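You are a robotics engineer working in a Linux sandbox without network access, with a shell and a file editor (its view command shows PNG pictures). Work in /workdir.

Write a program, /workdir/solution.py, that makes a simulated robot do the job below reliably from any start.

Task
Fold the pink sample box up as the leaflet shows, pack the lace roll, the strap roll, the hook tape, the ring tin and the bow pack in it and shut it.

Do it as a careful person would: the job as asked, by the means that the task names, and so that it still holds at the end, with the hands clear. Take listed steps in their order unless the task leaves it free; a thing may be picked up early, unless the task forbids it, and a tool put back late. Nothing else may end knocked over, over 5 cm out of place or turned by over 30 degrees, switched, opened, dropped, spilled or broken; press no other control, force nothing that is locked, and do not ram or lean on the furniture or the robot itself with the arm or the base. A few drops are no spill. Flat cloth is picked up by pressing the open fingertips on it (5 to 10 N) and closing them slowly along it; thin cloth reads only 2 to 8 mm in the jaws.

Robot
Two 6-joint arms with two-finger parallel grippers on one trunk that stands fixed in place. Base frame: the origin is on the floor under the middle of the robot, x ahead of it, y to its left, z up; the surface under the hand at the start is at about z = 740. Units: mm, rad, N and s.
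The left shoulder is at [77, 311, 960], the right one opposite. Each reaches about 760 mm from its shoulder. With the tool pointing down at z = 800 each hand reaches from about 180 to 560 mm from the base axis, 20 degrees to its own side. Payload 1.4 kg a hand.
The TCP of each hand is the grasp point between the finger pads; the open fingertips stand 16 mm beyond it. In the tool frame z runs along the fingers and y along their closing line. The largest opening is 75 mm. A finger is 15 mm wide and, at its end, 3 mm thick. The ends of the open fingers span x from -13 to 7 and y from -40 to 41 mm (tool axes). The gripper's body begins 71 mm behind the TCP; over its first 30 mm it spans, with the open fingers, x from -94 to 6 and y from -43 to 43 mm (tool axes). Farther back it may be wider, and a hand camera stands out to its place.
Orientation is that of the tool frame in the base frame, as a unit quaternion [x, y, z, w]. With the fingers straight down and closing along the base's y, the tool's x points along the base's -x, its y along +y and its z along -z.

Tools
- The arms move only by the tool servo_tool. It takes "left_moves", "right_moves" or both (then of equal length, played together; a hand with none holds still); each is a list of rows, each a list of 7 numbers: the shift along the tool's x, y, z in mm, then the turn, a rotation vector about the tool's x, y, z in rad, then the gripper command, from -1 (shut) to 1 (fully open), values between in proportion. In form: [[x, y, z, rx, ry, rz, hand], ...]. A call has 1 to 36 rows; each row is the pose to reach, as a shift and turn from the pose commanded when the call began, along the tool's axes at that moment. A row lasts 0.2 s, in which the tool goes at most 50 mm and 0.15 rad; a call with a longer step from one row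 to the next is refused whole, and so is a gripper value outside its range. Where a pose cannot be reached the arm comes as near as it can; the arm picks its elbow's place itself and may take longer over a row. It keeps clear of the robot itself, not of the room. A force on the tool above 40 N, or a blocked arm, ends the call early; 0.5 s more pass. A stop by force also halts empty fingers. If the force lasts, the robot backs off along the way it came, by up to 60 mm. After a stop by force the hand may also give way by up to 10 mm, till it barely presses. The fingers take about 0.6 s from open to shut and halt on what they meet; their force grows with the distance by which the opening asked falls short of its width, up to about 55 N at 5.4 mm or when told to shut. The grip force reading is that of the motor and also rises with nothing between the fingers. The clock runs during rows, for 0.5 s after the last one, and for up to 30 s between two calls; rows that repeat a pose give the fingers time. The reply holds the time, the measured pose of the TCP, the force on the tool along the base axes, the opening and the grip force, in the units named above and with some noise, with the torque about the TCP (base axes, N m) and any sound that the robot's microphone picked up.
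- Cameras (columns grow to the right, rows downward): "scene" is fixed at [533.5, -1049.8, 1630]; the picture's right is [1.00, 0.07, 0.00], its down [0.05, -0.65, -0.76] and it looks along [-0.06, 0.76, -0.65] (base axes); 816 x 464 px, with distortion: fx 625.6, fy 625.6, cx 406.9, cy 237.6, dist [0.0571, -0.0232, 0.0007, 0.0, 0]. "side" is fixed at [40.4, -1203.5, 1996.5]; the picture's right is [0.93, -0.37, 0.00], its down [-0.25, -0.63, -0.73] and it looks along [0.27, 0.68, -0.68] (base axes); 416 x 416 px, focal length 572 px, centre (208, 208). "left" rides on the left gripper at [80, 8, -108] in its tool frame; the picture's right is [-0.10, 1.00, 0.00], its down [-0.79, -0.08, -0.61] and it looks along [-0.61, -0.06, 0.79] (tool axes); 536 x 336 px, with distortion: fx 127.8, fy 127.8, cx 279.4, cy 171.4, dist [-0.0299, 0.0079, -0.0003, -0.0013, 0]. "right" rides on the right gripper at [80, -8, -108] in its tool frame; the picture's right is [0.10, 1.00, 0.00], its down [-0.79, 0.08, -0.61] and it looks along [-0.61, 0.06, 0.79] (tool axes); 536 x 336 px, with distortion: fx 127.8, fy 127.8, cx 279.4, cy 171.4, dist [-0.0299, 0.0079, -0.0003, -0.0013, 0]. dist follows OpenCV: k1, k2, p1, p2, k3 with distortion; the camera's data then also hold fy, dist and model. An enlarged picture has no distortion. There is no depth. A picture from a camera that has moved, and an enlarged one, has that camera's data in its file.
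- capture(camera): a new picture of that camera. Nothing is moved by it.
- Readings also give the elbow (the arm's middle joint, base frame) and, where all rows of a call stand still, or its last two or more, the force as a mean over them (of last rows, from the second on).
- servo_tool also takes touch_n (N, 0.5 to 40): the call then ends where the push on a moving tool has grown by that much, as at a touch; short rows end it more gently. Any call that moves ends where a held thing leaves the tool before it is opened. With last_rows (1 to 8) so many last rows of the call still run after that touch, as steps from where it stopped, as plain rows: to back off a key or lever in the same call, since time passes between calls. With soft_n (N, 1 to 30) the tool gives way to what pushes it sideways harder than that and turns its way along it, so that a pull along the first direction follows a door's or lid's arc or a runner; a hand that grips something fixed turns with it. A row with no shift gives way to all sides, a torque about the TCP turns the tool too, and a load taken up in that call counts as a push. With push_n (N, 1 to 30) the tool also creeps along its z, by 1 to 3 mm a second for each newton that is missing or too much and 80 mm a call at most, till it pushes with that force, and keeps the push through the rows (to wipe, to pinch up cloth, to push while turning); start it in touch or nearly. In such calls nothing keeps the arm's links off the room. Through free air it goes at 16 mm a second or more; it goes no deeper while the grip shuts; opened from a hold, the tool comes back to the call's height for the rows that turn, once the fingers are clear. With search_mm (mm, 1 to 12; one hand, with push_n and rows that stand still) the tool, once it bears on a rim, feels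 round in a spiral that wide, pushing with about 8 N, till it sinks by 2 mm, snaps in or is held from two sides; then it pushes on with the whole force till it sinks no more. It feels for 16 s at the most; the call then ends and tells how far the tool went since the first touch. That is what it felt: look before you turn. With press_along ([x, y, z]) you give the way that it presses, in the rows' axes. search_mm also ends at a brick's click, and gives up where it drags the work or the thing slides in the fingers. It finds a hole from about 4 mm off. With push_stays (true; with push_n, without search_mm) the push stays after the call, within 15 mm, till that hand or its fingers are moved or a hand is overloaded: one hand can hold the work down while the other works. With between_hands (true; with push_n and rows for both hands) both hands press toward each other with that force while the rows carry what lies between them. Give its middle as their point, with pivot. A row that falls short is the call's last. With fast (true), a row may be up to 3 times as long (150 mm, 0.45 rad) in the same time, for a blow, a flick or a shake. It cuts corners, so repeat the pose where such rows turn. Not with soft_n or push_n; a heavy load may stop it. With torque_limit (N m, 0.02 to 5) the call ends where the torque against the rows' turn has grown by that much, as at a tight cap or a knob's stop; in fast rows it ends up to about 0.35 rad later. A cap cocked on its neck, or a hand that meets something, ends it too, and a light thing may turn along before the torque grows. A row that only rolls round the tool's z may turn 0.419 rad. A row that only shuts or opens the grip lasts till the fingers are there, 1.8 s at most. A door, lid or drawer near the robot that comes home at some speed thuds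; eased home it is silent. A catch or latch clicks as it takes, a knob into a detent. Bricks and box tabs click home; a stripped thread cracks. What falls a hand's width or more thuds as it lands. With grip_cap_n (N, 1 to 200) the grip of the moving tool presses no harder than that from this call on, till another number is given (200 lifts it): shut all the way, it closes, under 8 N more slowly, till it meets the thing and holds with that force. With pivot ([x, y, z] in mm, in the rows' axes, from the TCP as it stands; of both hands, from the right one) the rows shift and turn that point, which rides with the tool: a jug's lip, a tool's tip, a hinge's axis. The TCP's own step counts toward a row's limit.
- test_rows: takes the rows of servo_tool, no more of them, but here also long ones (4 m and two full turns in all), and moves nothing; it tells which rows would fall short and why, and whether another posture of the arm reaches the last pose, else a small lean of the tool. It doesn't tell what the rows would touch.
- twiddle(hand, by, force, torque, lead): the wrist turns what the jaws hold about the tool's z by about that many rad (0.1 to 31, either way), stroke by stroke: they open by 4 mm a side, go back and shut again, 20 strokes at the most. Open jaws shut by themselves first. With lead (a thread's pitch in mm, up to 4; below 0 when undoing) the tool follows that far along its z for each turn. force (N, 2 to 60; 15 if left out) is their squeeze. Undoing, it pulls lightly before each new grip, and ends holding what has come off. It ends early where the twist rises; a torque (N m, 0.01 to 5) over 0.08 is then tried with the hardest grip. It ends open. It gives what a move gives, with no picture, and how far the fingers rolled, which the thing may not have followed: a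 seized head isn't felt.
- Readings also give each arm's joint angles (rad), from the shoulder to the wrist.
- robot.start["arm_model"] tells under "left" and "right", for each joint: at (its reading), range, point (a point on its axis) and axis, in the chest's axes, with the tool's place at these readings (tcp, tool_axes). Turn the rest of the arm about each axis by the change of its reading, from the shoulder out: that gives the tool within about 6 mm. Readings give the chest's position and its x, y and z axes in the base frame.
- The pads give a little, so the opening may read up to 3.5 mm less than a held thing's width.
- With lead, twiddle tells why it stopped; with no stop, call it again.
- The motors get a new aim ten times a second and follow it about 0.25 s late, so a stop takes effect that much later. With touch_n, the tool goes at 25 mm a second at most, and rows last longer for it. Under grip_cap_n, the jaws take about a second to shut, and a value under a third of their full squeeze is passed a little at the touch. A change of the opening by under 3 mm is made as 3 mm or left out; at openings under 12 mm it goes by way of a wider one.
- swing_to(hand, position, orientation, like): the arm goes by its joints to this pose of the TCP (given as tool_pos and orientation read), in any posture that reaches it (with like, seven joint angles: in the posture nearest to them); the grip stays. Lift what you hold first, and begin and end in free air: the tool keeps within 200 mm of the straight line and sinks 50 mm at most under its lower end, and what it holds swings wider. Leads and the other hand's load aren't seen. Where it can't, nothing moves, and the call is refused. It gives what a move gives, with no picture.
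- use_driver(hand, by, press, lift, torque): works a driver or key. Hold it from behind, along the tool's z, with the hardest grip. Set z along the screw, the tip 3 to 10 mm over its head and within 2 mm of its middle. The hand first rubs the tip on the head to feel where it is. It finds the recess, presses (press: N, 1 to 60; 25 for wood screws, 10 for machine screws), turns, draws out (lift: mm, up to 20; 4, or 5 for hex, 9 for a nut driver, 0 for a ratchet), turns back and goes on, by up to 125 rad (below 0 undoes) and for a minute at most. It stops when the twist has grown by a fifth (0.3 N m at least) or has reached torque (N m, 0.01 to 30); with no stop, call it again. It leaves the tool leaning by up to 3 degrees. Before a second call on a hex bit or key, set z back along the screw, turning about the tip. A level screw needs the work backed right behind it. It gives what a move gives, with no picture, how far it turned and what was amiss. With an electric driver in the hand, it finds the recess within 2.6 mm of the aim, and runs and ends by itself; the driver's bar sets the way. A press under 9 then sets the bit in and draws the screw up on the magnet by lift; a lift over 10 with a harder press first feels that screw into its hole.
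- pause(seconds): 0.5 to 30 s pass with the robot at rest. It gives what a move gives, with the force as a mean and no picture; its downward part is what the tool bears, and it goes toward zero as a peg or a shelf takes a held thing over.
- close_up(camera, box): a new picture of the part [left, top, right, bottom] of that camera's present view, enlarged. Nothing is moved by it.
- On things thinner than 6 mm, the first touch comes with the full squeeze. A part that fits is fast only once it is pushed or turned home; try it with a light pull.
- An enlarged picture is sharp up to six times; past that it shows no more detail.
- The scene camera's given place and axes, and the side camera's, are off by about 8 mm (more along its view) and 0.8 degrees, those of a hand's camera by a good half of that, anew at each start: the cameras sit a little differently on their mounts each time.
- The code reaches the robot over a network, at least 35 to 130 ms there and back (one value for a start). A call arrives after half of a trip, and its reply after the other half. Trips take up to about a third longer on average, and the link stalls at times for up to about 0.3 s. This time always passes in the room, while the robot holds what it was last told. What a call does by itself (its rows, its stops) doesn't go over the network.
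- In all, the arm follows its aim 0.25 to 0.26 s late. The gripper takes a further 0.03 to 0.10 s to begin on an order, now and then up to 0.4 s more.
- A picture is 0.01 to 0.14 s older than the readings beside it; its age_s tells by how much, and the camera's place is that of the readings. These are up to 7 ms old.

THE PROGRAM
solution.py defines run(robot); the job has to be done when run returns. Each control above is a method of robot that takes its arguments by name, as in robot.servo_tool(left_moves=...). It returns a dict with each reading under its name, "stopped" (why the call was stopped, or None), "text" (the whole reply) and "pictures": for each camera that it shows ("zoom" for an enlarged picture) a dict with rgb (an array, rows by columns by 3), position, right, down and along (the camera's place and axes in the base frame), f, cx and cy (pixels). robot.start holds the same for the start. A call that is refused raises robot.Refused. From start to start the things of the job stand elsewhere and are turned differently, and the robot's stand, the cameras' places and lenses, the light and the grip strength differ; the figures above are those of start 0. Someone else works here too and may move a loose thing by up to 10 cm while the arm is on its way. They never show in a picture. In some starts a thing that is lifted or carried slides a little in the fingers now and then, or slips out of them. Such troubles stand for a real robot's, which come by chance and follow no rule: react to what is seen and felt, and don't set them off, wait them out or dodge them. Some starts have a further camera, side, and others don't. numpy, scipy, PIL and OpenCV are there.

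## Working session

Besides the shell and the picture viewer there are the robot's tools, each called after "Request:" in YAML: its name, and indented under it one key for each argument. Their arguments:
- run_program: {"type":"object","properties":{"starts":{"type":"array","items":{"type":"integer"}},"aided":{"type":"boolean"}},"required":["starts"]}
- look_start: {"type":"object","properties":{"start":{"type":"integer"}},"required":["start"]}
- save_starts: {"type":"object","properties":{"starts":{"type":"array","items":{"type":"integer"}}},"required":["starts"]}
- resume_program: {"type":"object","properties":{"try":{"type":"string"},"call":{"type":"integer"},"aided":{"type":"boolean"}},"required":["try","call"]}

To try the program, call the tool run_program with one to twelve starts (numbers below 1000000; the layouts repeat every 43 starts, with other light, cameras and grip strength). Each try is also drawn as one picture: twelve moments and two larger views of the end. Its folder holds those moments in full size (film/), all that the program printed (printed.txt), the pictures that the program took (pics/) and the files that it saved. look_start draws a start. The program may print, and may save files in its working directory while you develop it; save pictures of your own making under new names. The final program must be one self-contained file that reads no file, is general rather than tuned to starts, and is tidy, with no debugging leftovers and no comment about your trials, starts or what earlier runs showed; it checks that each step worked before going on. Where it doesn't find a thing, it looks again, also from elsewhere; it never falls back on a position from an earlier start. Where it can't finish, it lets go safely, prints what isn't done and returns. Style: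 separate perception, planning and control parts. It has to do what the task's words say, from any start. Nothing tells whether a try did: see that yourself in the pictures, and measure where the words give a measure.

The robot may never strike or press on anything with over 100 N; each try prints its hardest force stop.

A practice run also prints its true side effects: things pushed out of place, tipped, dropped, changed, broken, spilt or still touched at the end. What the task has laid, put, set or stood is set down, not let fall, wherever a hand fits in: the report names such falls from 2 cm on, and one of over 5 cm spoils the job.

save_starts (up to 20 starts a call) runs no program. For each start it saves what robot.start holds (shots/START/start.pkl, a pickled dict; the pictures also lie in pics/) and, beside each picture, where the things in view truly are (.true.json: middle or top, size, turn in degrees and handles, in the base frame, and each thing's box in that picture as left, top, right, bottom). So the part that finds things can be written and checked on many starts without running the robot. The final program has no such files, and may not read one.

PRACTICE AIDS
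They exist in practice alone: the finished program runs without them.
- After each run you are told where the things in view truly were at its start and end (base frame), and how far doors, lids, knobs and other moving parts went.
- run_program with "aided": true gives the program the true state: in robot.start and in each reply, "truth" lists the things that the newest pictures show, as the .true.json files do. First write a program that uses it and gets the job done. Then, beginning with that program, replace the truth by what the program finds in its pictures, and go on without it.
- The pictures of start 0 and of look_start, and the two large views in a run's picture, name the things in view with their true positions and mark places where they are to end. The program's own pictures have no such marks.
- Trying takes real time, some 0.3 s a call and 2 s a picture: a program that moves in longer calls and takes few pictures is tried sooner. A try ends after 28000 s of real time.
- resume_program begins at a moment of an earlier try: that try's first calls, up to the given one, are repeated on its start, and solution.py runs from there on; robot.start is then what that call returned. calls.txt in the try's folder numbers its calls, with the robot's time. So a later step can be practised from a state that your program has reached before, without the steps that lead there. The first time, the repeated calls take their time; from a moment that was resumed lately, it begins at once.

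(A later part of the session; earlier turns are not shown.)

```bash
cd /workdir; cat w/lg.py; python3 w/lg.py 96 19 | tail -n 120 | cut -c1-220
```

```text
"""lg.py run [start|all] [from] [to] : compact log"""
import sys,glob,re
run=int(sys.argv[1]); st=sys.argv[2] if len(sys.argv)>2 and sys.argv[2]!='all' else '*'
lo=int(sys.argv[3]) if len(sys.argv)>3 else 0; hi=int(sys.argv[4]) if len(sys.argv)>4 else 1e9
for d in sorted(glob.glob('/workdir/runs/%03d_start%s'%(run,st))):
    print('#####',d.split('/')[-1]); out=''
    for l in open(d+'/log.txt'):
        head,_,t=l.rstrip().partition(' '); n=int(head.split('/')[0]); t=t.strip()
        if not lo<=n<=hi or re.match(r'blank . True|== state|room',t): continue
        if t.startswith('see'):
            m=re.match(r'see (.) (BAD)? ?(\S+) \((.*?)\) (.*?) ?\| ?(?:err \[(.*?)\] (\S+) (.*?))? ?\S+s$',t)
            if not m: out+=' ?'+t; continue
            e=[float(x) for x in (m[6] or '0 0 0').split()]; big=[w for w in (m[8] or '').split() if abs(int(w.split(':')[1]))>4]
            q=m[3].split('/')
            out+=' {%s%s%s%s%s}'%('BAD ' if m[2] else '',m[5],' E%.0f,%.0f,%s'%(e[0],e[1],m[7]) if max(map(abs,e[:2]))>4.5 or abs(float(m[7] or 0))>1.8 else '',' !'+','.join(big) if big else '',' q'+m[3] if float(q[0])<0.78 or float(q[2])>0.12 else '')
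        elif t.startswith('stroke'): out+=' '+t.replace('stroke ','').replace(' None','').replace('dip ','d').replace(' sq ','s').replace(' peak ','p').replace('true ','=')+';'
        elif t.startswith('spot'): out+=' ['+re.sub(r'\s+',' ',t[5:])+']'
        elif t.startswith('NOTE') and 'heard' in t: out+=' <'+re.sub(r"NOTE|heard|[\[\]']|:",'',t).strip()[:60]+'>'
        else:
            t=re.sub(r'name=|side=|Straddle|\.0\b','',t).replace('lean=','L').replace('along=','A').replace('turn=','T').replace('tilt=','t').replace('spot=','')
            out+='\n%d %s'%(n,re.sub(r'\s+',' ',t)[:170])
    print(out.replace(' {}','.'))
    p=open(d+'/printed.txt').read()
    if 'Traceback' in p: print(p[p.index('Traceback'):][-900:])
##### 096_start19

94 things lace [-0.9 1.3] 0.78; strap [-4.4 -1.1] 0.80; hook [-2.1 4.1] 0.77; ring [1. 0.3] 0.73; bow [-1.6 -3.1] 2 0.79
94 >> raise_panel (l right side -1 L12 A0) 55 128 cost 2.1. {rs=3 E5,-0,0.2} d3s15p128 68.9/9 40.1/0 =2; {rs=14} d3s16p128 64.3/13 40.7/16 =13;
122 NOTE ['stopped in row 17 (left hand): the force on the tool passed its limit at 40 N (the readings are from after the stop); the commanded pose is now the measured one']
122 TROUBLE a move fell short: stopped in row 17 (left hand): the force on the tool passed its limit at 40 N (th
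122 120 l tip [74. -0. 4.] aim [77. -0. 3.] F [-2. -1. 22.] ask 75 w 74.7/1
122 121 l tip [78. -1. 4.] aim [77. -0. 3.] F [ 0. -0. 23.] ask 19 w 65.2/11
122 122 l tip [121. -8. 20.] aim [121. -8. 20.] F [0. 0. 1.] ask 19 w 37.3/0 {rs=16}...
151 things lace [ 0.1 -1.7] 0.72; strap [-4.4 -1.1] 0.17; hook [-0.1 0.1] 0.73; ring [1.5 0.8] 0.74; bow [ 1.3 -0.3] 0 0.55..
161 things strap [-3.4 -2.1] 0.81
161 best_place from cost 18: (array([410., 0.]), 149) ['ring tin'] 1s
161 >> transfer Grasp(r L0 T120) Grasp(r L0 T80) cost 0 [ 364. -246.] -> [ 447. -438.] [-226. 520.] [0.45 ring [-2.4 -1.5] moved [ 44.5 -28.5]] [0.79 ring [ 0.8 -2.1] moved [ 0.5 -1.5]]
181 >> drag Hold(l L0 (0, 100) T60 t0) cost -0.3..
193 >> drag Hold(r L0 (0, 100) T0 t0) cost -0.3..
206 >> raise_panel (r right side 1 L0 A-28) 55 128 cost 0.2. {rs=33} d2s16p128 65.0/16 43.9/6 39.4/15 =31; {rs=62} d2s16p128 reached 57.8/5 25.9/0 22.5/0 =63;.
240 >> crease Overfold(r right side 1 L0 A-56) 88 cost 0.2. {rs=80}.. {rs=85 rfe=-4 rbe=-4}.
284 >> raise_panel (r left side -1 L-6 A56) 55 128 cost 0.9. {ls=10} d3s16p128 65.5/10 33.5/0 =7; {ls=24} d2s16p128 65.3/15 52.7/5 =23; {ls=32} d2s16p128 62.8/13 40.9/6 36.4/15 =33; {ls=66} d2s18p128 reached 53.3/5 23.0/
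338 >> crease Overfold(r left side -1 L0 A56) 88 cost 0.4. {ls=82} {lbe=-3}. {ls=86 lfe=-6 lbe=-6}
378 >> fold_ear Roll(l right front ear -1 L0 first=0) Hold(r L0 (-40, 160) T0 t0) cost 0.. {rfe=80}
402 >> fold_ear Roll(l right back ear -1 L-24 first=0) Hold(r L-24 (-40, 240) T120 t0) cost 2.1..
419 NOTE ["left hand out of reach, approached as far as the arm can: row 22 (row 22: the arm would meet the robot's body; short by 2 mm and 0.105 rad)"]
419 TROUBLE a move fell short: out of reach
419 417 l tip [ 99. 107. 25.] aim [100. 106. 25.] F [ 1. -1. 1.] ask 44 w 43.9/0
419 418 l tip [102. 106. 24.] aim [100. 106. 25.] F [ 2. -0. 0.] ask 0 w 2.9/23
419 419 l tip [77. 69. 26.] aim [90. 53. 25.] F [ 2. -3. -1.] ask 0 w 2.3/21 {rbe=53}.. {rbe=56}
450 things lace [ 0.1 -0.7] 0.72; strap [-3.4 -2.1] 0.12; hook [-3.1 3.1] 0.72; ring [ 1.3 -2.6] 0.60; bow [ 1.1 -1.4] 4 0.55..
460 things strap [-4.4 -0.1] 0.81
460 >> fold_ear Roll(r right back ear -1 L0 first=55.65532713694661) Hold(l L24 (-40, -110) T120 t0) cost 0.4.. {rbe=87}
488 best_place from cost 10: (array([390., 40.]), 160) [] 17s
488 >> draw Clasp(r right side 1 L0 A0) cost 0..
502 >> fold_ear Roll(l left front ear 1 L0 first=0) Hold(r L0 (-40, 240) T90 t0) cost 0.. {lfe=82}
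530 >> fold_ear Roll(r left back ear 1 L8 first=0) Hold(l L0 (40, -150) T60 t0) cost 0.8.. {lbe=83}
556 >> raise_panel (l wall top 1 L0 A-14) 20 100 cost 0.1. {wt=9} d3s18p100 67.3/15 46.4/0 =8; {wt=12} d2s19p100 64.8/16 50.9/6 =12; {wt=16} d2s19p100 66.1/15 52.0/6 =16; {wt=19} d2s19p100 65.0/16 43.7/16 43.7/16 =19; {w
621 best_place from cost 10: (array([390., 130.]), -170) ['hook tape'] 44s
621 >> transfer Grasp(r L0 T100) Grasp(r L0 T80) cost 0.6 [ 522. -224.] -> [ 477. -348.] [-218. 308.] [0.88 hook [0.9 0.1] moved [ 4. -3.]] [0.93 hook [ 0.9 -1.1] moved [0. 0.]]
642 >> draw Clasp(r right side 1 L0 A0) cost 0..
656 >> lock_front RollOver(l front wall 1 L0 A0) Hold(r L12 (20, 35) T300 t0) cost 2.8.. {fw=89 wt=85 iw=10 rfe=95 lfe=95 !wt:+6}
686 NOTE ['stopped in row 1 (left hand): the held thing left the tool; the commanded pose is now the measured one'] <click, click> {iw=96 rs=91 rfe=83 lfe=90 !rfe:-7} {rfe=77 !wt:-7,iw:+7,rfe:-13}
709 >> raise_panel (r right lid wing 1 L-6 A-25) 55 128 cost 1.2 { !wt:-7} {rlw=22 !wt:-7} d3s19p128 59.0/17 38.3/6 =20; {rlw=34 !wt:-7} d2s19p128 56.9/16 32.2/2 31.1/17 =32; {rlw=67 !wt:-7} d2s19p128 reached 52.4/7 20.3
753 >> crease Overfold(r right lid wing -1 L8 A0) 89 cost 0.9. {rlw=88}
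772 best_place from cost 23.8: (array([390., 80.]), 160) [] 6s
772 >> draw Clasp(l left side 1 L0 A0) cost 0 {rfe=83 lfe=83 !wt:-7,iw:+8,rfe:-6,lfe:-7} { !wt:-6,iw:+8,rfe:-7,lfe:-7}
788 >> raise_panel (r left lid wing -1 L0 A0) 55 128 cost 0.2 { !lfe:-7} { !lfe:-7} d3s19p128 61.0/17 32.9/0 =4; {llw=20 !lfe:-7} d3s19p128 60.8/21 40.3/4 =22; {llw=32 !lfe:-7} d2s19p128 56.0/11 29.0/21 28.3/21 =32; {llw
844 >> crease Overfold(r left lid wing -1 L0 A-25) 89 cost 0.1. {llw=89}
863 >> raise_panel (r lid flap -1 L0 A-56) 56 101.87878787878788 cost 1.4 { !rfe:-7} {lf=18 !rfe:-7,llw:+17} d3s19p102 reached 58.5/22 36.0/3 =16; {lf=20 !rfe:-7,llw:+16} d2s19p102 reached 54.7/22 32.8/0 32.6/0 =23; {lf=
923 >> crease Overfold(r left lid wing -1 L0 A-12.5) 89 cost -0.1 {lbe=2 !lbe:-80} {rs=88 rbe=85 lbe=38 llw=93 !lbe:-44} {iw=99 rs=91 rfe=80 rbe=83 !iw:+10,rfe:-10,lfe:-7,lbe:-43} {fw=89 iw=96 rbe=86 lbe=12 !rfe:-10,lbe:
950 best_place from cost 10: (array([410., 40.]), 170) [] 9s
950 >> draw Clasp(r right side 1 L-10 A0) cost -0.3 { !wt:-6,iw:+7,rfe:-10,lfe:-7,lbe:-71} { !wt:-6,iw:+7,rfe:-10,lfe:-7,lbe:-71}
963 >> fold_ear Roll(r left back ear 1 L0 first=0) Hold(l L12 (40, -150) T60 t0) cost -0.1 {rfe=85 lbe=82 !wt:-7,iw:+7,lfe:-9} { !wt:-7,iw:+7,lfe:-9} {lfe=80 lbe=70 !wt:-7,iw:+7}
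990 best_place from cost 10: (array([390., 40.]), 180) [] 8s
990 >> draw Clasp(l right side -1 L0 A0) cost -0.1 {rfe=78 lfe=83 !wt:-6,iw:+8,rfe:-12,lfe:-7} { !wt:-6,iw:+8,rfe:-12,lfe:-7}
1005 >> fold_ear Roll(r left back ear 1 L0 first=70.57465969334493) Hold(l L0 (40, -150) T60 t0) cost 0.3 { !wt:-7,iw:+7,rfe:-12,lfe:-7} { !wt:-7,iw:+7,rfe:-12,lfe:-7} {lbe=74 !wt:-6,iw:+8,rfe:-13}
1035 >> fold_ear Roll(r left back ear 1 L0 first=74.34727683398603) Hold(l L0 (40, -110) T90 t0) cost 0.6 { !wt:-6,iw:+8,rfe:-11,lfe:-9} { !wt:-7,iw:+7,rfe:-11,lfe:-9} {rfe=75 lfe=77 lbe=85 !wt:-7,iw:+8,rfe:-14}
1066 best_place from cost 0.7: (array([450., 80.]), 160) [] 37s
1066 >> draw Clasp(l right side 1 L0 A0) cost 0 { !wt:-6,iw:+7,rfe:-14,lfe:-13} { !wt:-6,iw:+7,rfe:-14,lfe:-13}
1079 >> crease_lid WingLift(r left lid wing -1 L-20 A20 follow=0.2) Hold(l L0 (30, 10) T60 t0) cost 0.7 { !wt:-6,iw:+7,rfe:-14} { !wt:-6,iw:+7,rfe:-14} {bw=15 !wt:-6,iw:+7,rfe:-14}
1101 >> stand_lid LidPush(r back wall -1 L0 A-25) Hold(l L0 (20, -20) T90 t0) cost 1.9 { !wt:-6,iw:+7,rfe:-14,lfe:-12} { !wt:-7,iw:+7,rfe:-14,lfe:-12} {bw=40}
1124 >> transfer Grasp(r L36 T180) Grasp(r L36 T0) cost 3.9 [ 646. -243.] -> [ 357. -168.] [ -1. 267.] [0.77 bow [-2.1 -2.6] 2 moved [-3.2 -1.2]] [0.93 bow [ 1.7 -0.2] 1 moved [-1.2 -1.2]]
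1145 >> transfer Grasp(r L-35 T180) Grasp(r L-35 T0) cost 1.4 [ 356. -169.] -> [384. 70.] [55. 35.] [0.93 bow [-1.4 2.6] 1 moved [-3.2 2.8]] {bw=37 !wt:-7} [0.93 bow [-0.6 1.5] 1 moved [-1.2 -0.2]]
1167 TROUBLE the box has been moved
1167 1164 r tip [ 0. 303. 13.] aim [ 0. 304. 13.] F [-0. 0. 1.] ask 49 w 49.1/0
1167 1165 r tip [ 0. 304. 85.] aim [ 0. 304. 84.] F [ 1. -1. -1.] ask 49 w 49.1/0
1167 1166 r tip [ 0. 304. 85.] aim [ 0. 304. 84.] F [-0. -0. -0.] ask 75 w 75.1/0 { !wt:-6,iw:+8,rfe:-16} { !wt:-6,iw:+7,rfe:-16}
1186 things lace [ 0.1 -0.7] 0.72; strap [-4.4 -0.1] 0.12; hook [-3.1 4.9] 0.59; ring [ 0.8 -2.1] 0.61; bow [0.2 0.3] 1 0.89 { !iw:+10,rfe:-16,lfe:-11} { !wt:-6,iw:+7,rfe:-16,lfe:-11}
1196 things strap [-4.4 -1.1] 0.81
1196 >> transfer Grasp(r L-35 T180) Grasp(r L-35 T0) cost 0.9 [ 353. -167.] -> [388. 104.] [55. 35.] [0.93 bow [-0.9 2.2] 1 moved [-1.2 1.8]] { !wt:-6,rfe:-16} [0.62 bow [1.3 0.1] 0 moved [ 1.8 -1.2]]
1216 >> transfer Grasp(l L0 T100) Grasp(l L0 T320) cost 0.1 [387. 376.] -> [410. 169.] [ 55. -31.] [0.81 lace [5.1 0.3] moved [5. 1.]] {rfe=85 lfe=82 !wt:-6,iw:+8,lfe:-8} [0.77 lace [2.2 1.1] moved [1. 2.]]
1239 >> transfer Grasp(l L-35 T160) Grasp(l L-35 T60) cost 0.9 [645. 406.] -> [516. 134.] [-55. -31.] [0.88 strap [-0.4 1.9] moved [4. 3.]] { !wt:-6,iw:+7,lfe:-8} [0.82 strap [1.1 0.8] moved [3. 1.]]
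1264 >> transfer Grasp(r L24 T80) Grasp(r L24 T180) cost 1.1 [ 473. -342.] -> [491. 71.] [-55. 35.] [0.87 hook [-0.1 -1.1] moved [ 3. -6.]] { !wt:-6,iw:+7,lfe:-8} [0.92 hook [ 0.6 -3.3] moved [ 3. -4.]]
1290 >> transfer Grasp(r L-24 T80) Grasp(r L-24 T20) cost 2.2 [ 448. -439.] -> [454. 97.] [-10. 20.] [0.77 ring [-0.7 -4.6] moved [-1.5 -2.5]] { !wt:-6,iw:+7,lfe:-8} [0.45 ring [2.7 0.1] moved [-3.5 -1.5]]
1313 >> shut_lid LidPush(r back wall -1 L16 A-25) Tuck(l front wall 1 L0 A-30) cost 1.8 { !wt:-6,iw:+7,lfe:-8} { !wt:-7,iw:+7,lfe:-8} {bw=89 lid=100 !wt:-5,iw:+9,lid:+58,lf:-72,rbe:-5,lbe:-7} {bw=45 lid=27 rlw=81 !wt:-7,
1398 best_place from cost 2.1: stay [] 3s
1398 >> shut_lid LidPush(r back wall -1 L8 A-25) Tuck(l front wall 1 L-16 A-30) cost 2.4 {lf=72 !wt:-6,iw:+8,lfe:-6} { !wt:-7,iw:+8,lfe:-6} {bw=90 lid=91 E-7,-3,-0.5 !wt:-6,iw:+8,lid:+49,lf:-38} {bw=46 lid=26 lf=68 rfe=7
1461 best_place from cost 3.8: (array([450., 0.]), 180) [] 3s
1461 >> draw Clasp(l right side -1 L-10 A0) cost 0.4 {rfe=85 !wt:-7,iw:+8} { !wt:-7,iw:+8}
1473 >> shut_lid LidPush(r back wall -1 L0 A-25) Tuck(l front wall 1 L0 A-30) cost 1.3 {lf=71 !wt:-7,iw:+8,lfe:-8} { !wt:-7,iw:+8,lfe:-8} {bw=90 lid=90 rlw=84 E-4,-5,-0.6 !wt:-6,iw:+8,lid:+47,lf:-59,rbe:-11,lbe:-13} {bw=
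1539 best_place from cost 1.3: stay [] 3s
1539 >> shut_lid LidPush(r back wall -1 L0 A-25) Tuck(l front wall 1 L0 A-30) cost 1.4 { !wt:-7,iw:+7,lfe:-12} { !wt:-6,iw:+7,lfe:-12} {bw=90 lid=90 rlw=85 ls=91 E-2,-5,-0.8 !wt:-5,iw:+9,lid:+47,lf:-55} {bw=40 lid=33 rlw
1605 >> shut_lid LidPush(r back wall -1 L0 A-25) Tuck(l front wall 1 L0 A-30) cost 1.1 {bw=42 lid=27 rbe=89 !wt:-7,iw:+7,bw:-5,rfe:-5,lfe:-5} { !wt:-6,iw:+7,lid:+5,rfe:-5,lfe:-5} {bw=89 lid=92 rlw=85 !wt:-7,iw:+7,lid:+48
1670 >> shut_lid LidPush(r back wall -1 L0 A-25) Tuck(l front wall 1 L0 A-30) cost 1.3 { !wt:-7,iw:+7,rfe:-5,lfe:-12} { !wt:-6,iw:+7,rfe:-5,lfe:-12} {bw=91 lid=94 E-1,-5,-0.8 !wt:-6,iw:+8,lid:+51,lf:-54,rbe:-6,lbe:-8} {b
1754 FAILED shutting the lid Trouble('it does not stay as it should')
```

```bash
cd /workdir; cat n/f_skills.py | sed -n 250,470p
```

```text
    def stand_front(self, roll, hold):
        """Stand the front wall up by its strip and catch it between the fingers."""
        rig, arm = self.rig, roll.arm
        self.hold_down(hold)
        carton = self.approach(arm, lambda carton: shifted_aim(roll.aim(carton, roll.from_rest(carton)[0]), 8 * Z), 0.8)
        self.eyes.expect([dict(zip(roll.PANELS, angles))
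                          for angles in ((86, 84, 10, 95, 95), (86, 70, 5, 95, 95), *roll.FALLEN)] + [{}], [6, 8, 4, 5, 5])
        steps = roll.from_rest(carton)
        rig.move({arm: [roll.aim(carton, step) for step in steps]}, step=6, grip_cap_n=20)
        catch = roll.NARROW if steps[-1] in roll.CARRY else roll.CATCH
        for first, last, rows in zip(steps[-1:] + catch, catch, (7, 3, 3)):
            rig.knead(arm, [roll.aim(carton, step) for step in np.linspace(first, last, rows + 1)[1:]], step=8)
        self.rise(hold.arm)
        self.park(hold.arm)
        if self.look(arm).folds["front wall"] < 65:
            raise Trouble("the wall has got away")
        return carton

    def roll_front(self, roll, hold):
        """Stand the front wall up and roll its strip over the ears, till the fingers have the double wall between them."""
        rig, arm = self.rig, roll.arm
        carton = self.stand_front(roll, hold)
        self.eyes.expect([dict(zip(roll.PANELS + ("left side", "right side"), angles))
                          for angles in ((90, 84, 96, 90, 90, 89, 89), *roll.FALLEN[3:6])], 4)
        for step in roll.ROLL:
            rig.knead(arm, [roll.aim(carton, step)], step=8)
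        if arm.tip()[2] > self.room.height + 28:
            raise Trouble("the strip has caught on an ear")
        for squeeze in (25, 40):
            if arm.width > 14:
                rig.knead(arm, [roll.aim(carton, (12, 10, 0, 15, 0, 1), 0)], step=8, hold=4, grip_cap_n=squeeze)
        return carton

    def straddle_front(self, roll):
        """Go down over a front wall that stands by itself."""
        self.park(self.rig.other(roll.arm))
        carton = self.approach(roll.arm, lambda carton: roll.aim(carton, (19, 60, 0, 30, 0, 0)), 1)
        self.rig.move({roll.arm: [roll.aim(carton, (19, 12, 0, 30, 0, 0))]}, step=12, hold=1)
        return carton

    def seat_tabs(self, roll, carton, squeeze):
        """Pinch the double wall, which brings the tabs over their slots, and stroke it downward."""
        rig, arm = self.rig, roll.arm
        if arm.width > 10.5:
            rig.knead(arm, [roll.aim(carton, (8, 10, 0, 9, 0, 1), 0)], step=8, hold=6, grip_cap_n=45)
        if not 5 < arm.width < 12:
            raise Trouble("the inner wall has not gone home")
        rig.knead(arm, [Aim(None, 14)] * 2 + [roll.aim(carton, (10, 21, 0, 14, 0, 0))], step=8, hold=1)
        rig.knead(arm, [roll.aim(carton, (8, 21, 0, 10, 0, 0), 0)], step=8, hold=5, grip_cap_n=squeeze)
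        rig.knead(arm, [roll.aim(carton, (8, height, 0, 10, 0, down), 0) for height, down in ((19, 7), (6, 14))], step=5, hold=4)
        with contextlib.suppress(Slip):
            rig.unload(arm)

    def press_top(self, roll, carton):
        """Press on the front wall's top."""
        rig, arm = self.rig, roll.arm
        rig.move({arm: [roll.aim(carton, (3, 58, 0, 0, 0, 0))]}, step=15, hold=3, grip_cap_n=10)
        rig.settle(arm)
        rig.move({arm: [roll.aim(carton, (3, 48, 0, 0, 0, press)) for press in (0, 22)]}, step=8, hold=3)
        rig.move({arm: [roll.aim(carton, (3, height, 0, 0, 0, 0)) for height in (48, 62)]}, step=15)

    def lock_front(self, roll, hold=None):
        """Make the double front wall and seat its tabs in the base; they click as they go home."""
        rig, arm, seated = self.rig, roll.arm, self.rig.clicks + 1
        carton = self.roll_front(roll, hold) if hold else self.straddle_front(roll)
        for squeeze in (14, 11, 16, 10, 12, 18, 10, 13, 11, 15):
            if rig.clicks < seated:
                self.seat_tabs(roll, carton, squeeze)
        rig.knead(arm, [Aim(None, 28)], hold=2)
        rig.move({arm: [roll.aim(carton, (17, 75, 0, 28, 0, 0))]}, step=20, hold=1)
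        rig.anchor(arm)
        carton = self.look(arm, 6)
        if carton.folds["front wall"] > 80:
            self.press_top(roll, carton)
        self.rise(arm)
        self.inspect(arm, roll.PANELS)

    def crease_lid(self, lift, hold):
        """Lift the lid by a wing, so far that it stays off the table."""
        rig, arm = self.rig, lift.arm
        self.hold_down(hold)
        carton = self.approach(arm, lambda carton: shifted_aim(lift.aim(carton, 0, 30), 45 * Z))
        self.clasp(arm, lift.aim(carton, 0), 10)
        self.eyes.expect([{"back wall": angle, "lid": angle / 6} for angle in (15, 6, 24, 0)], [5, 3])
        rig.move({arm: [lift.aim(carton, angle) for angle in np.linspace(0, lift.TOP, 7)]}, step=18, hold=8)
        rig.move({arm: [lift.aim(carton, angle) for angle in np.linspace(lift.TOP, 18, 5)]}, step=22)
        rig.grip(arm, 25, hold=2)
        rig.shift(arm, -35 * arm.aim.tool[:3, 2], step=20)
        self.rise(hold.arm)
        self.look(arm, 6)

    def lift_lid(self, push):
        """Push the lid up from where it rests, through the move's steps."""
        arm, steps = push.arm, push.from_rest(self.carton)
        carton = self.approach(arm, lambda carton: shifted_aim(push.aim(carton, steps[0]), 38 * carton.place[:3, 1]), 3)
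        self.rig.move({arm: [push.aim(carton, step) for step in steps]}, step=14, hold=2)
        return carton

    def stand_lid(self, push, hold):
        """Push the back wall upright and let it sink back to where it rests."""
        rig, arm = self.rig, push.arm
        self.hold_down(hold)
        carton = self.lift_lid(push)
        self.eyes.expect(LidPush.RESTS, [6, 8])
        rig.wait(5)
        rig.move({arm: [push.aim(carton, step) for step in push.RAISE[:2:-1]]}, step=20)
        rig.shift(arm, 40 * carton.place[:3, 1], step=20)
        self.rise(hold.arm)
        self.inspect(hold.arm, ["back wall"])

    def lower_lid(self, push, tuck):
        """One hand brings the lid over while the other chocks the box and then goes over the lid's corner."""
        rig, arm, chock = self.rig, push.arm, Chock(tuck.grip, push.grip)
        self.hold_down(chock)
        carton = self.lift_lid(push)
        self.eyes.expect([{"back wall": 90, "lid": lid} for lid in (62, 72, 82)] + LidPush.RESTS[1::4], [2, 4])
        for step in push.SHUT:
            if sum(step[:2]) > carton.folds["back wall"] + carton.folds["lid"]:
                rig.move({arm: [push.aim(carton, step)]}, step=6, hold=1)
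                rig.settle(arm, 3.5)
        rig.move({arm: [push.aim(carton, push.BEAR)]}, step=6, hold=1)
        rig.move({chock.arm: [chock.aim(carton), chock.aim(carton, 6)]}, step=10)
        rig.move({chock.arm: [chock.aim(carton, 24), chock.aim(carton, 115), tuck.on_lid(carton, 46, -10, 70)]}, step=18, hold=2)
        seen = self.look(chock.arm, 6)
        self.eyes.expect([{"back wall": 90, "lid": lid, "lid flap": flap} for lid, flap in ((90, 90), (82, 90), (76, 66))] + LidPush.RESTS,
                         [4, 5, 6])
        if seen.folds["back wall"] + seen.folds["lid"] < 130 or displacement(carton.place, seen.place) > 35:
            raise Trouble("the lid has not come over")
        return seen

    def back_up(self, chock, carton):
        """Take a hand off the lid and chock the box from behind with it."""
        rig, arm = self.rig, chock.arm
        rig.unload(arm)
        off = shifted_aim(arm.aim, 14 * Z + 3 * carton.place[:3, 1])
        rig.move({arm: [off] + [chock.aim(carton, height) for height in (48, 22, 8)]}, step=12, hold=2)
        rig.settle(arm, 2)
        rig.move({arm: [chock.aim(carton), chock.aim(carton, 0, True)]}, step=8, hold=1)

    def lead_flap(self, tuck, carton, tilt, width):
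        """Bend the flap in between the fingers and take the lid down. True if it has gone home, which it cannot with the flap outside."""
        rig, arm = self.rig, tuck.arm
        rig.move({arm: [tuck.on_lid(carton, 67, tilt, 70, 1.2)]}, step=10, hold=1)
        rig.knead(arm, [tuck.on_lid(carton, 67, tilt, opening, 1.2) for opening in np.linspace(70, width, 6)], hold=1)
        for step in tuck.LEAD:
            rig.knead(arm, [tuck.corner(carton, step)], step=5, turn=0.05, hold=2)
            rig.settle(arm, 2)
        steps = [(step[0], *tuck.pinch(carton, *step[:3]), step[3])] + tuck.PRESS
        for first, last in zip(steps, steps[1:]):
            if arm.tip()[2] > self.room.height + WALL + 2:
                rig.knead(arm, [tuck.on_lid(carton, *step) for step in np.linspace(first, last, 5)[1:]], step=6, turn=0.06, hold=2)
            arm.bias /= 2
        return arm.tip()[2] < self.room.height + WALL + 6

    def shut_lid(self, push, tuck):
        """Take the lid over by its corner, lead the flap down behind the front wall and press the lid home."""
        rig, arm, chock, self.flap_is_in = self.rig, tuck.arm, Chock(push.grip, tuck.grip), False
        flap, carton = self.carton.folds["lid flap"], self.lower_lid(push, tuck)
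        tilt, width = tuck.pinch(carton, 67, np.clip(flap, 55, 70), 28)
        rig.move({arm: [tuck.on_lid(carton, 54, tilt, 70), tuck.on_lid(carton, 66, tilt, 70, 1.2)]}, step=10, hold=2)
        self.back_up(chock, carton)
        if not any(self.lead_flap(tuck, carton, tilt, width) for _ in range(3)):
            raise Trouble("the flap does not go in")
        rig.move({chock.arm: [chock.aim(carton, height) for height in (0, 24)]}, step=15)
        for hand in (chock.arm, arm):
            self.rise(hand, 210)
        self.flap_is_in = True
        rig.wait(3)
        self.inspect(arm, ["back wall"])

    # -- picking and placing --

    def refind(self, arm, thing, reach):
        """From over a thing: where it lies now. In the box it shows less well."""
        score, place = self.eyes.spot(self.eyes.shoot(arm, thing.corners()), thing, reach)
        if score < (0.27 if lies_inside(self.carton, thing) else 0.42):
            raise Trouble("the %s is not where it should be" % thing.name)
        thing.place, thing.seen = place, True

    def transfer(self, pick, put):
        """Pick a thing up and set it down elsewhere; a place in the box goes along with the box."""
        rig, arm, thing = self.rig, pick.arm, pick.thing
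        self.park(rig.other(arm))
        self.travel(arm, pick.aim(ask=pick.width))
        rig.move({arm: [pick.aim(60)]}, hold=1)
        self.refind(arm, thing, 12)
        rig.move({arm: [pick.aim(32, place=thing.place)]}, step=20, hold=1)
        rig.settle(arm, 1.2)
        rig.move({arm: [pick.aim(place=thing.place)]}, step=12, hold=1)
        rig.grip(arm, 0, hold=4, grip_cap_n=14)
        if abs(arm.width - pick.span + 1) > 5:
            raise Trouble("the fingers have missed the " + thing.name)
        held, origin, target = inverse(arm.aim.tool) @ thing.place, thing.place, put.place
        try:
            self.travel(arm, put.aim(), thing)
            thing.place, before = arm.aim.tool @ held, self.carton.place
            if lies_inside(self.carton, thing):
                target = self.look(arm).place @ inverse(before) @ target
                if displacement(before, self.carton.place) > 22:
                    raise Trouble("the box has been moved")
        except Trouble:
            if arm.width > pick.span - 8:
                thing.place = arm.aim.tool @ held
                self.travel(arm, pick.aim(place=origin), thing)
                self.set_down(pick, origin)
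            raise
        self.set_down(put, target)

    def set_down(self, grasp, place):
        rig, arm, thing = self.rig, grasp.arm, grasp.thing
        height = arm.aim.tool[2, 3] - grasp.aim(place=place).tool[2, 3]
        rig.move({arm: [grasp.aim(height, place=place), grasp.aim(min(height, 34), place=place)]}, step=18, hold=1)
        rig.settle(arm, 1.5)
        rig.move({arm: [grasp.aim(-1, place=place)]}, step=10, hold=2)
        if arm.width < grasp.span - 8:
            raise Trouble("the %s has slipped" % thing.name)
        rig.grip(arm, grasp.span + 9, hold=3)
        rig.move({arm: [grasp.aim(30, place=place), grasp.aim(70, place=place)]}, step=16, hold=1)
        rig.grip(arm, 75, hold=2)
        thing.place = place
        self.refind(arm, thing, 15)
```

```bash
cd /workdir; cat n/g_job.py
```

```text
# ---------------------------------------------------------------------------
# The job
# ---------------------------------------------------------------------------

SIDES = "left", "right"


class Step:
    """A part of the folding: what it needs of the hands, what they do, and the folds that it should leave."""

    TRIES = 6

    def __init__(self, what, need, act, result, lack, slack=0, bearable=2.3, on_table=False, mishaps=()):
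        self.what, self.need, self.act, self.result = what, need, act, result
        self.outcomes = [result, *mishaps]
        self.lack, self.slack = lack, slack         # by how many degrees it is not done; how many will do at a pinch
        self.bearable, self.on_table = bearable, on_table
        self.tries, self.passed = 0, False

    def is_due(self, carton):
        """The more often it has been tried, the less is asked; once it has passed, it is due only if it has come well undone."""
        if self.passed:
            return self.lack(carton) > self.slack + 2 + 3 * (self.tries >= self.TRIES)
        return self.lack(carton) > self.slack * min(1, self.tries / 3) + 3 * (self.tries >= self.TRIES)


def short_of(angle, *names):
    return lambda carton: angle - sum(carton.folds[name] for name in names)


class Job:
    def __init__(self, robot):
        self.rig = Rig(robot)
        self.arms, self.eyes = self.rig.arms, Eyes(self.rig)
        self.room = self.eyes.room
        self.planner = Planner(self.room, self.arms)
        self.skills = Skills(self.rig, self.eyes, self.planner)
        self.doing = "finding the blank and the things"

    @property
    def carton(self):
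        return self.eyes.carton

    # -- looking around --

    def overviews(self):
        """Ever longer lists of scans, by both hands and from more and more lookouts."""
        scans = []
        for arm in self.arms:
            self.skills.park(arm)
        for tools in zip(*map(lookouts, self.arms)):
            for arm, tool in zip(self.arms, tools):
                self.skills.go(arm, tool)
                scans.append(self.eyes.scan(arm))
            yield scans

    def survey(self):
        """Find the blank and the room, calibrate both arms on the blank, and find the things."""
        eyes, skills = self.eyes, self.skills
        for scans in self.overviews():
            for scan in scans[-2:]:
                eyes.sight_blank(scan[0].balance())
            views = [view for scan in scans for view in scan[1:]]
            if len(scans) > 2 and self.carton and eyes.find_room(views):
                break
        else:
            raise Trouble("the blank, the table or the leaflet is not in sight")
        for arm in self.arms:
            skills.park(self.rig.other(arm))
            seen = 0
            for tool in self.planner.sighting_poses(eyes.cameras[arm], self.carton, 11):
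                skills.go(arm, tool)
                seen += eyes.sight_blank(eyes.shoot(arm, edge_points(self.carton)))
            if seen < 6:
                raise Trouble("the %s hand's camera does not make out the blank" % arm.side)
        eyes.find_room(views)
        if not eyes.find_things(views):
            self.take_stock()
        for thing in self.room.things:
            if thing.place is None:
                raise Trouble("the %s is not in sight" % thing.name)

    def take_stock(self):
        """Find the box and the loose things anew. A thing that stays hidden is taken to be where it was seen last."""
        eyes, box_found = self.eyes, False
        for thing in self.room.loose_things:
            thing.seen = False
        for scans in self.overviews():
            box_found = any([eyes.track(scan[0], 9) for scan in scans[-2:]]) or box_found
            views = [view for scan in scans for view in scan[1:]]
            if (eyes.find_things(views, 125) or len(scans) > 4 and eyes.find_things(views)) and box_found:
                return
        if not box_found:
            raise Trouble("the box is not in sight")

    def recover(self, outcomes=()):
        """Let go, and find out how things stand; the folds may be as in one of some outcomes."""
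        if any(outcomes):
            self.eyes.expect(self.eyes.outcomes + outcomes, 6)
        for last in (False, False, True):
            self.skills.let_go()
            for arm in self.arms * any(outcomes):
                with contextlib.suppress(Trouble):
                    self.skills.inspect(arm, [name for outcome in outcomes for name in outcome], last)
            try:
                return self.take_stock()
            except Trouble:
                if last:
                    raise

    # -- making room --

    def put_aside(self, thing, sweep):
        for _ in range(3):
            cost, pick, put = self.planner.grasps(self.carton, thing, free_spots(self.planner, thing, sweep))
            if cost >= UNFIT:
                break
            try:
                return self.skills.transfer(pick, put)
            except Trouble:
                self.recover()
        raise Trouble("the %s cannot be put aside" % thing.name)

    def standing_walls(self):
        return [name for name in ("left side", "right side", "front wall") if self.carton.folds[name] > 60]

    def move_box(self, place):
        """Draw the box to a place, in as many goes as the arms' reach asks for."""
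        for _ in range(4):
            if displacement(self.carton.place, place) < 14:
                return
            plans = []
            for share in (1, 0.6, 0.3):
                sweep = self.planner.sweep(self.carton, between(self.carton.place, place, share))[::3]
                need = Clasp.need(self.arms, self.standing_walls(), sweep) if self.standing_walls() else \
                    Need(self.carton, Hold.options(self.arms, [(0, y) for y in (0, 50, 100)], 12, places=[sweep[-1].place]))
                cost, move, _ = self.planner.meet(need)
                plans.append((cost + 3 * (1 - share), move))
            cost, move = min(plans, key=lambda plan: plan[0])
            if cost >= UNFIT:
                raise Trouble("the box cannot be moved")
            (self.skills.draw if self.standing_walls() else self.skills.drag)(move)

    def arrange(self, steps, fussy):
        """The move and the helper for the first of these steps, after moving the box and the things if need be."""
        step, planner = steps[0], self.planner
        needs = [step.need(self.carton)]
        cost, move, helper = planner.meet(needs[0])
        if cost > step.bearable - fussy or planner.overhang(self.carton.place, step.on_table) > 0:
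            carton = self.carton
            for done, later in zip(steps, steps[1:]):
                carton = carton.folded(done.result)
                if later.lack(carton) > 0:
                    needs.append(later.need(carton))
            place, things = planner.best_place(self.carton, needs, step.on_table, bool(self.standing_walls()))
            if place is not None:
                for thing in things:
                    self.put_aside(thing, planner.sweep(self.carton, place))
                self.move_box(place)
                cost, move, helper = planner.meet(step.need(self.carton))
        if cost >= UNFIT:
            raise Trouble("the hands cannot get at it")
        return [move] if helper is None else [move, helper]

    # -- folding --

    def next_step(self, steps):
        """The first step that is due. That an earlier one has come undone has to be seen twice."""
        for step in steps:
            if step.passed and step.result and step.is_due(self.carton):
                for arm in self.arms:
                    with contextlib.suppress(Trouble):
                        self.skills.inspect(arm, list(step.result), True)
            step.passed = not step.is_due(self.carton)
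            if not step.passed:
                return step

    def perform(self, steps):
        """Do steps in their order, each until it is seen to be done."""
        for step in iter(lambda: self.next_step(steps), None):
            self.doing, self.planner.whim = step.what, 0.6 * bool(step.tries)
            if step.tries >= step.TRIES:
                raise Trouble("it does not stay as it should")
            step.tries += 1
            try:
                step.act(*self.arrange(steps[steps.index(step):], 0.5 * min(step.tries - 1, 2)))
            except Trouble as trouble:
                print("%s: %s; trying again" % (step.what, trouble))
                self.recover(step.outcomes)
        self.planner.whim = 0

    def easiest_first(self, chains):
        """Chains of steps whose order is free, joined into one."""
        return sum(sorted(chains, key=lambda chain: self.planner.meet(chain[0].need(self.carton))[0]), [])

    def raising(self, name, enough, peak, result):
        panels = Straddle(None, name, 1, 0, 0).panels
        return Step("bending up the " + name, lambda carton: Straddle.need(self.arms, carton, name),
                    lambda grip: self.skills.raise_panel(grip, enough, peak),
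                    {name: result}, short_of(enough, *panels), 3)

    def standing(self, name, wanted, slack):
        return [self.raising(name, 55, 128, 70),
                Step("creasing the " + name, lambda carton: Overfold.need(self.arms, carton, name),
                     lambda grip: self.skills.crease(grip, wanted), {name: wanted}, short_of(wanted - 2, name), slack)]

    def ear_step(self, name, wall, enough, slack):
        """Behind a wall that is half up, an ear can neither be measured nor reached."""
        return Step("folding in the " + name, functools.partial(Roll.need, self.arms, name=name), self.skills.fold_ear,
                    {name: 88}, lambda carton: (enough - carton.folds[name]) * (carton.folds[wall] < 35), slack)

    def side_steps(self):
        return self.easiest_first([self.standing(side + " side", 88, 6) for side in SIDES])

    def front_steps(self):
        front = RollOver.PANELS[:3]
        ears = [[self.ear_step(side + " front ear", "front wall", 76, 2)] for side in SIDES] + \
            [[self.ear_step(side + " back ear", "back wall", 84, 6)] for side in SIDES]
        return self.easiest_first(ears) + [
            self.raising("wall top", 20, 100, 25),
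            Step("locking the front wall", functools.partial(RollOver.need, self.arms), self.skills.lock_front,
                 dict(zip(front, (90, 84, 96))), lambda carton: max(RollOver.lack(carton), 2.5 * (self.rig.clicks < 2)), 3,
                 bearable=2.8, mishaps=[dict(zip(front, folds)) for folds in RollOver.FALLEN])]

    def wing_steps(self):
        flap = "lid flap"
        return self.easiest_first([self.standing(side + " lid wing", 89, 2) for side in SIDES]) + [
            self.raising(flap, 56, peak_for(58), 60),
            Step("easing the lid flap", lambda carton: Clasp.need(self.arms, [flap], [carton, carton.folded({flap: 26})]),
                 self.skills.bend_back, {}, lambda carton: carton.folds[flap] - 67, 8, bearable=4)]

    def lid_steps(self):
        lid = "back wall", "lid"
        return [Step("lifting the lid", functools.partial(WingLift.need, self.arms), self.skills.crease_lid,
                     {"back wall": 15, "lid": 3}, short_of(12, *lid), 3, on_table=True),
                Step("standing the back wall up", functools.partial(LidPush.need, self.arms, shutting=False), self.skills.stand_lid,
                     {"back wall": 45, "lid": 7}, short_of(36, "back wall"), 8, on_table=True, mishaps=LidPush.RESTS),
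                Step("shutting the lid", functools.partial(LidPush.need, self.arms, shutting=True), self.skills.shut_lid,
                     {"back wall": 90, "lid": 90}, lambda carton: short_of(175, *lid)(carton) + 90 * (not self.skills.flap_is_in),
                     on_table=True, mishaps=[{"back wall": 90, "lid": 75}] + LidPush.RESTS)]

    # -- packing --

    def pack(self, thing, bearable):
        """Put a thing into the box, if that costs no more than this; if need be, first where the other hand gets at it."""
        self.doing, planner = "packing the " + thing.name, self.planner
        for attempt in range(5):
            if thing.packed:
                return
            planner.whim = 0.4 * (attempt > 1)
            cost, pick, put = planner.grasps(self.carton, thing, slots(self.carton, thing, self.room.things))
            if cost > bearable:
                spots = free_spots(planner, thing, [self.carton] * 2, roles(self.arms, self.carton, -Y)[0])
                cost, pick, put = planner.grasps(self.carton, thing, spots)
                if cost > bearable + 1.5 or length(put.place[:3, 3] - thing.place[:3, 3]) < 70:
                    return
            try:
                self.skills.transfer(pick, put)
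            except Trouble as trouble:
                print("%s: %s; trying again" % (self.doing, trouble))
                self.recover()
            thing.packed = thing.seen and lies_inside(self.carton, thing) and lies_apart(thing.place, self.room.things)

    def make_way(self):
        """Draw the box aside for one of the things that are left."""
        for thing in self.room.loose_things:
            place = self.planner.place_beside(self.carton, thing)
            if place is not None:
                try:
                    return self.move_box(place)
                except Trouble:
                    self.recover()

    def pack_all(self):
        for bearable in (2.6, 3.2, 4.5, 4.5, 4.5, 8):
            for thing in sorted(self.room.things, key=lambda thing: thing.is_round):        # a block needs more choice of places
                self.pack(thing, bearable)
            if 4 < bearable < 8:
                self.make_way()
        if self.room.loose_things:
            self.doing = "packing the " + " and the ".join(thing.name for thing in self.room.loose_things)
            raise Trouble("the hands cannot get it into the box")

    def run(self):
        self.survey()
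        self.fold_and_pack()

    def fold_and_pack(self):
        steps = []
        for more in (self.side_steps, self.front_steps, self.wing_steps):
            steps += more()
            self.perform(steps)
        lift, stand, shut = self.lid_steps()
        self.perform([lift, stand])
        self.pack_all()
        self.perform([shut])
        for arm in self.arms:
            self.skills.park(arm)


def run(robot):
    job = Job(robot)
    try:
        job.run()
        print("The box is folded, packed and shut.")
    except (Trouble, robot.Refused) as trouble:
        job.skills.let_go()
        print("Not done: %s and what comes after it (%s)." % (job.doing, trouble))
```

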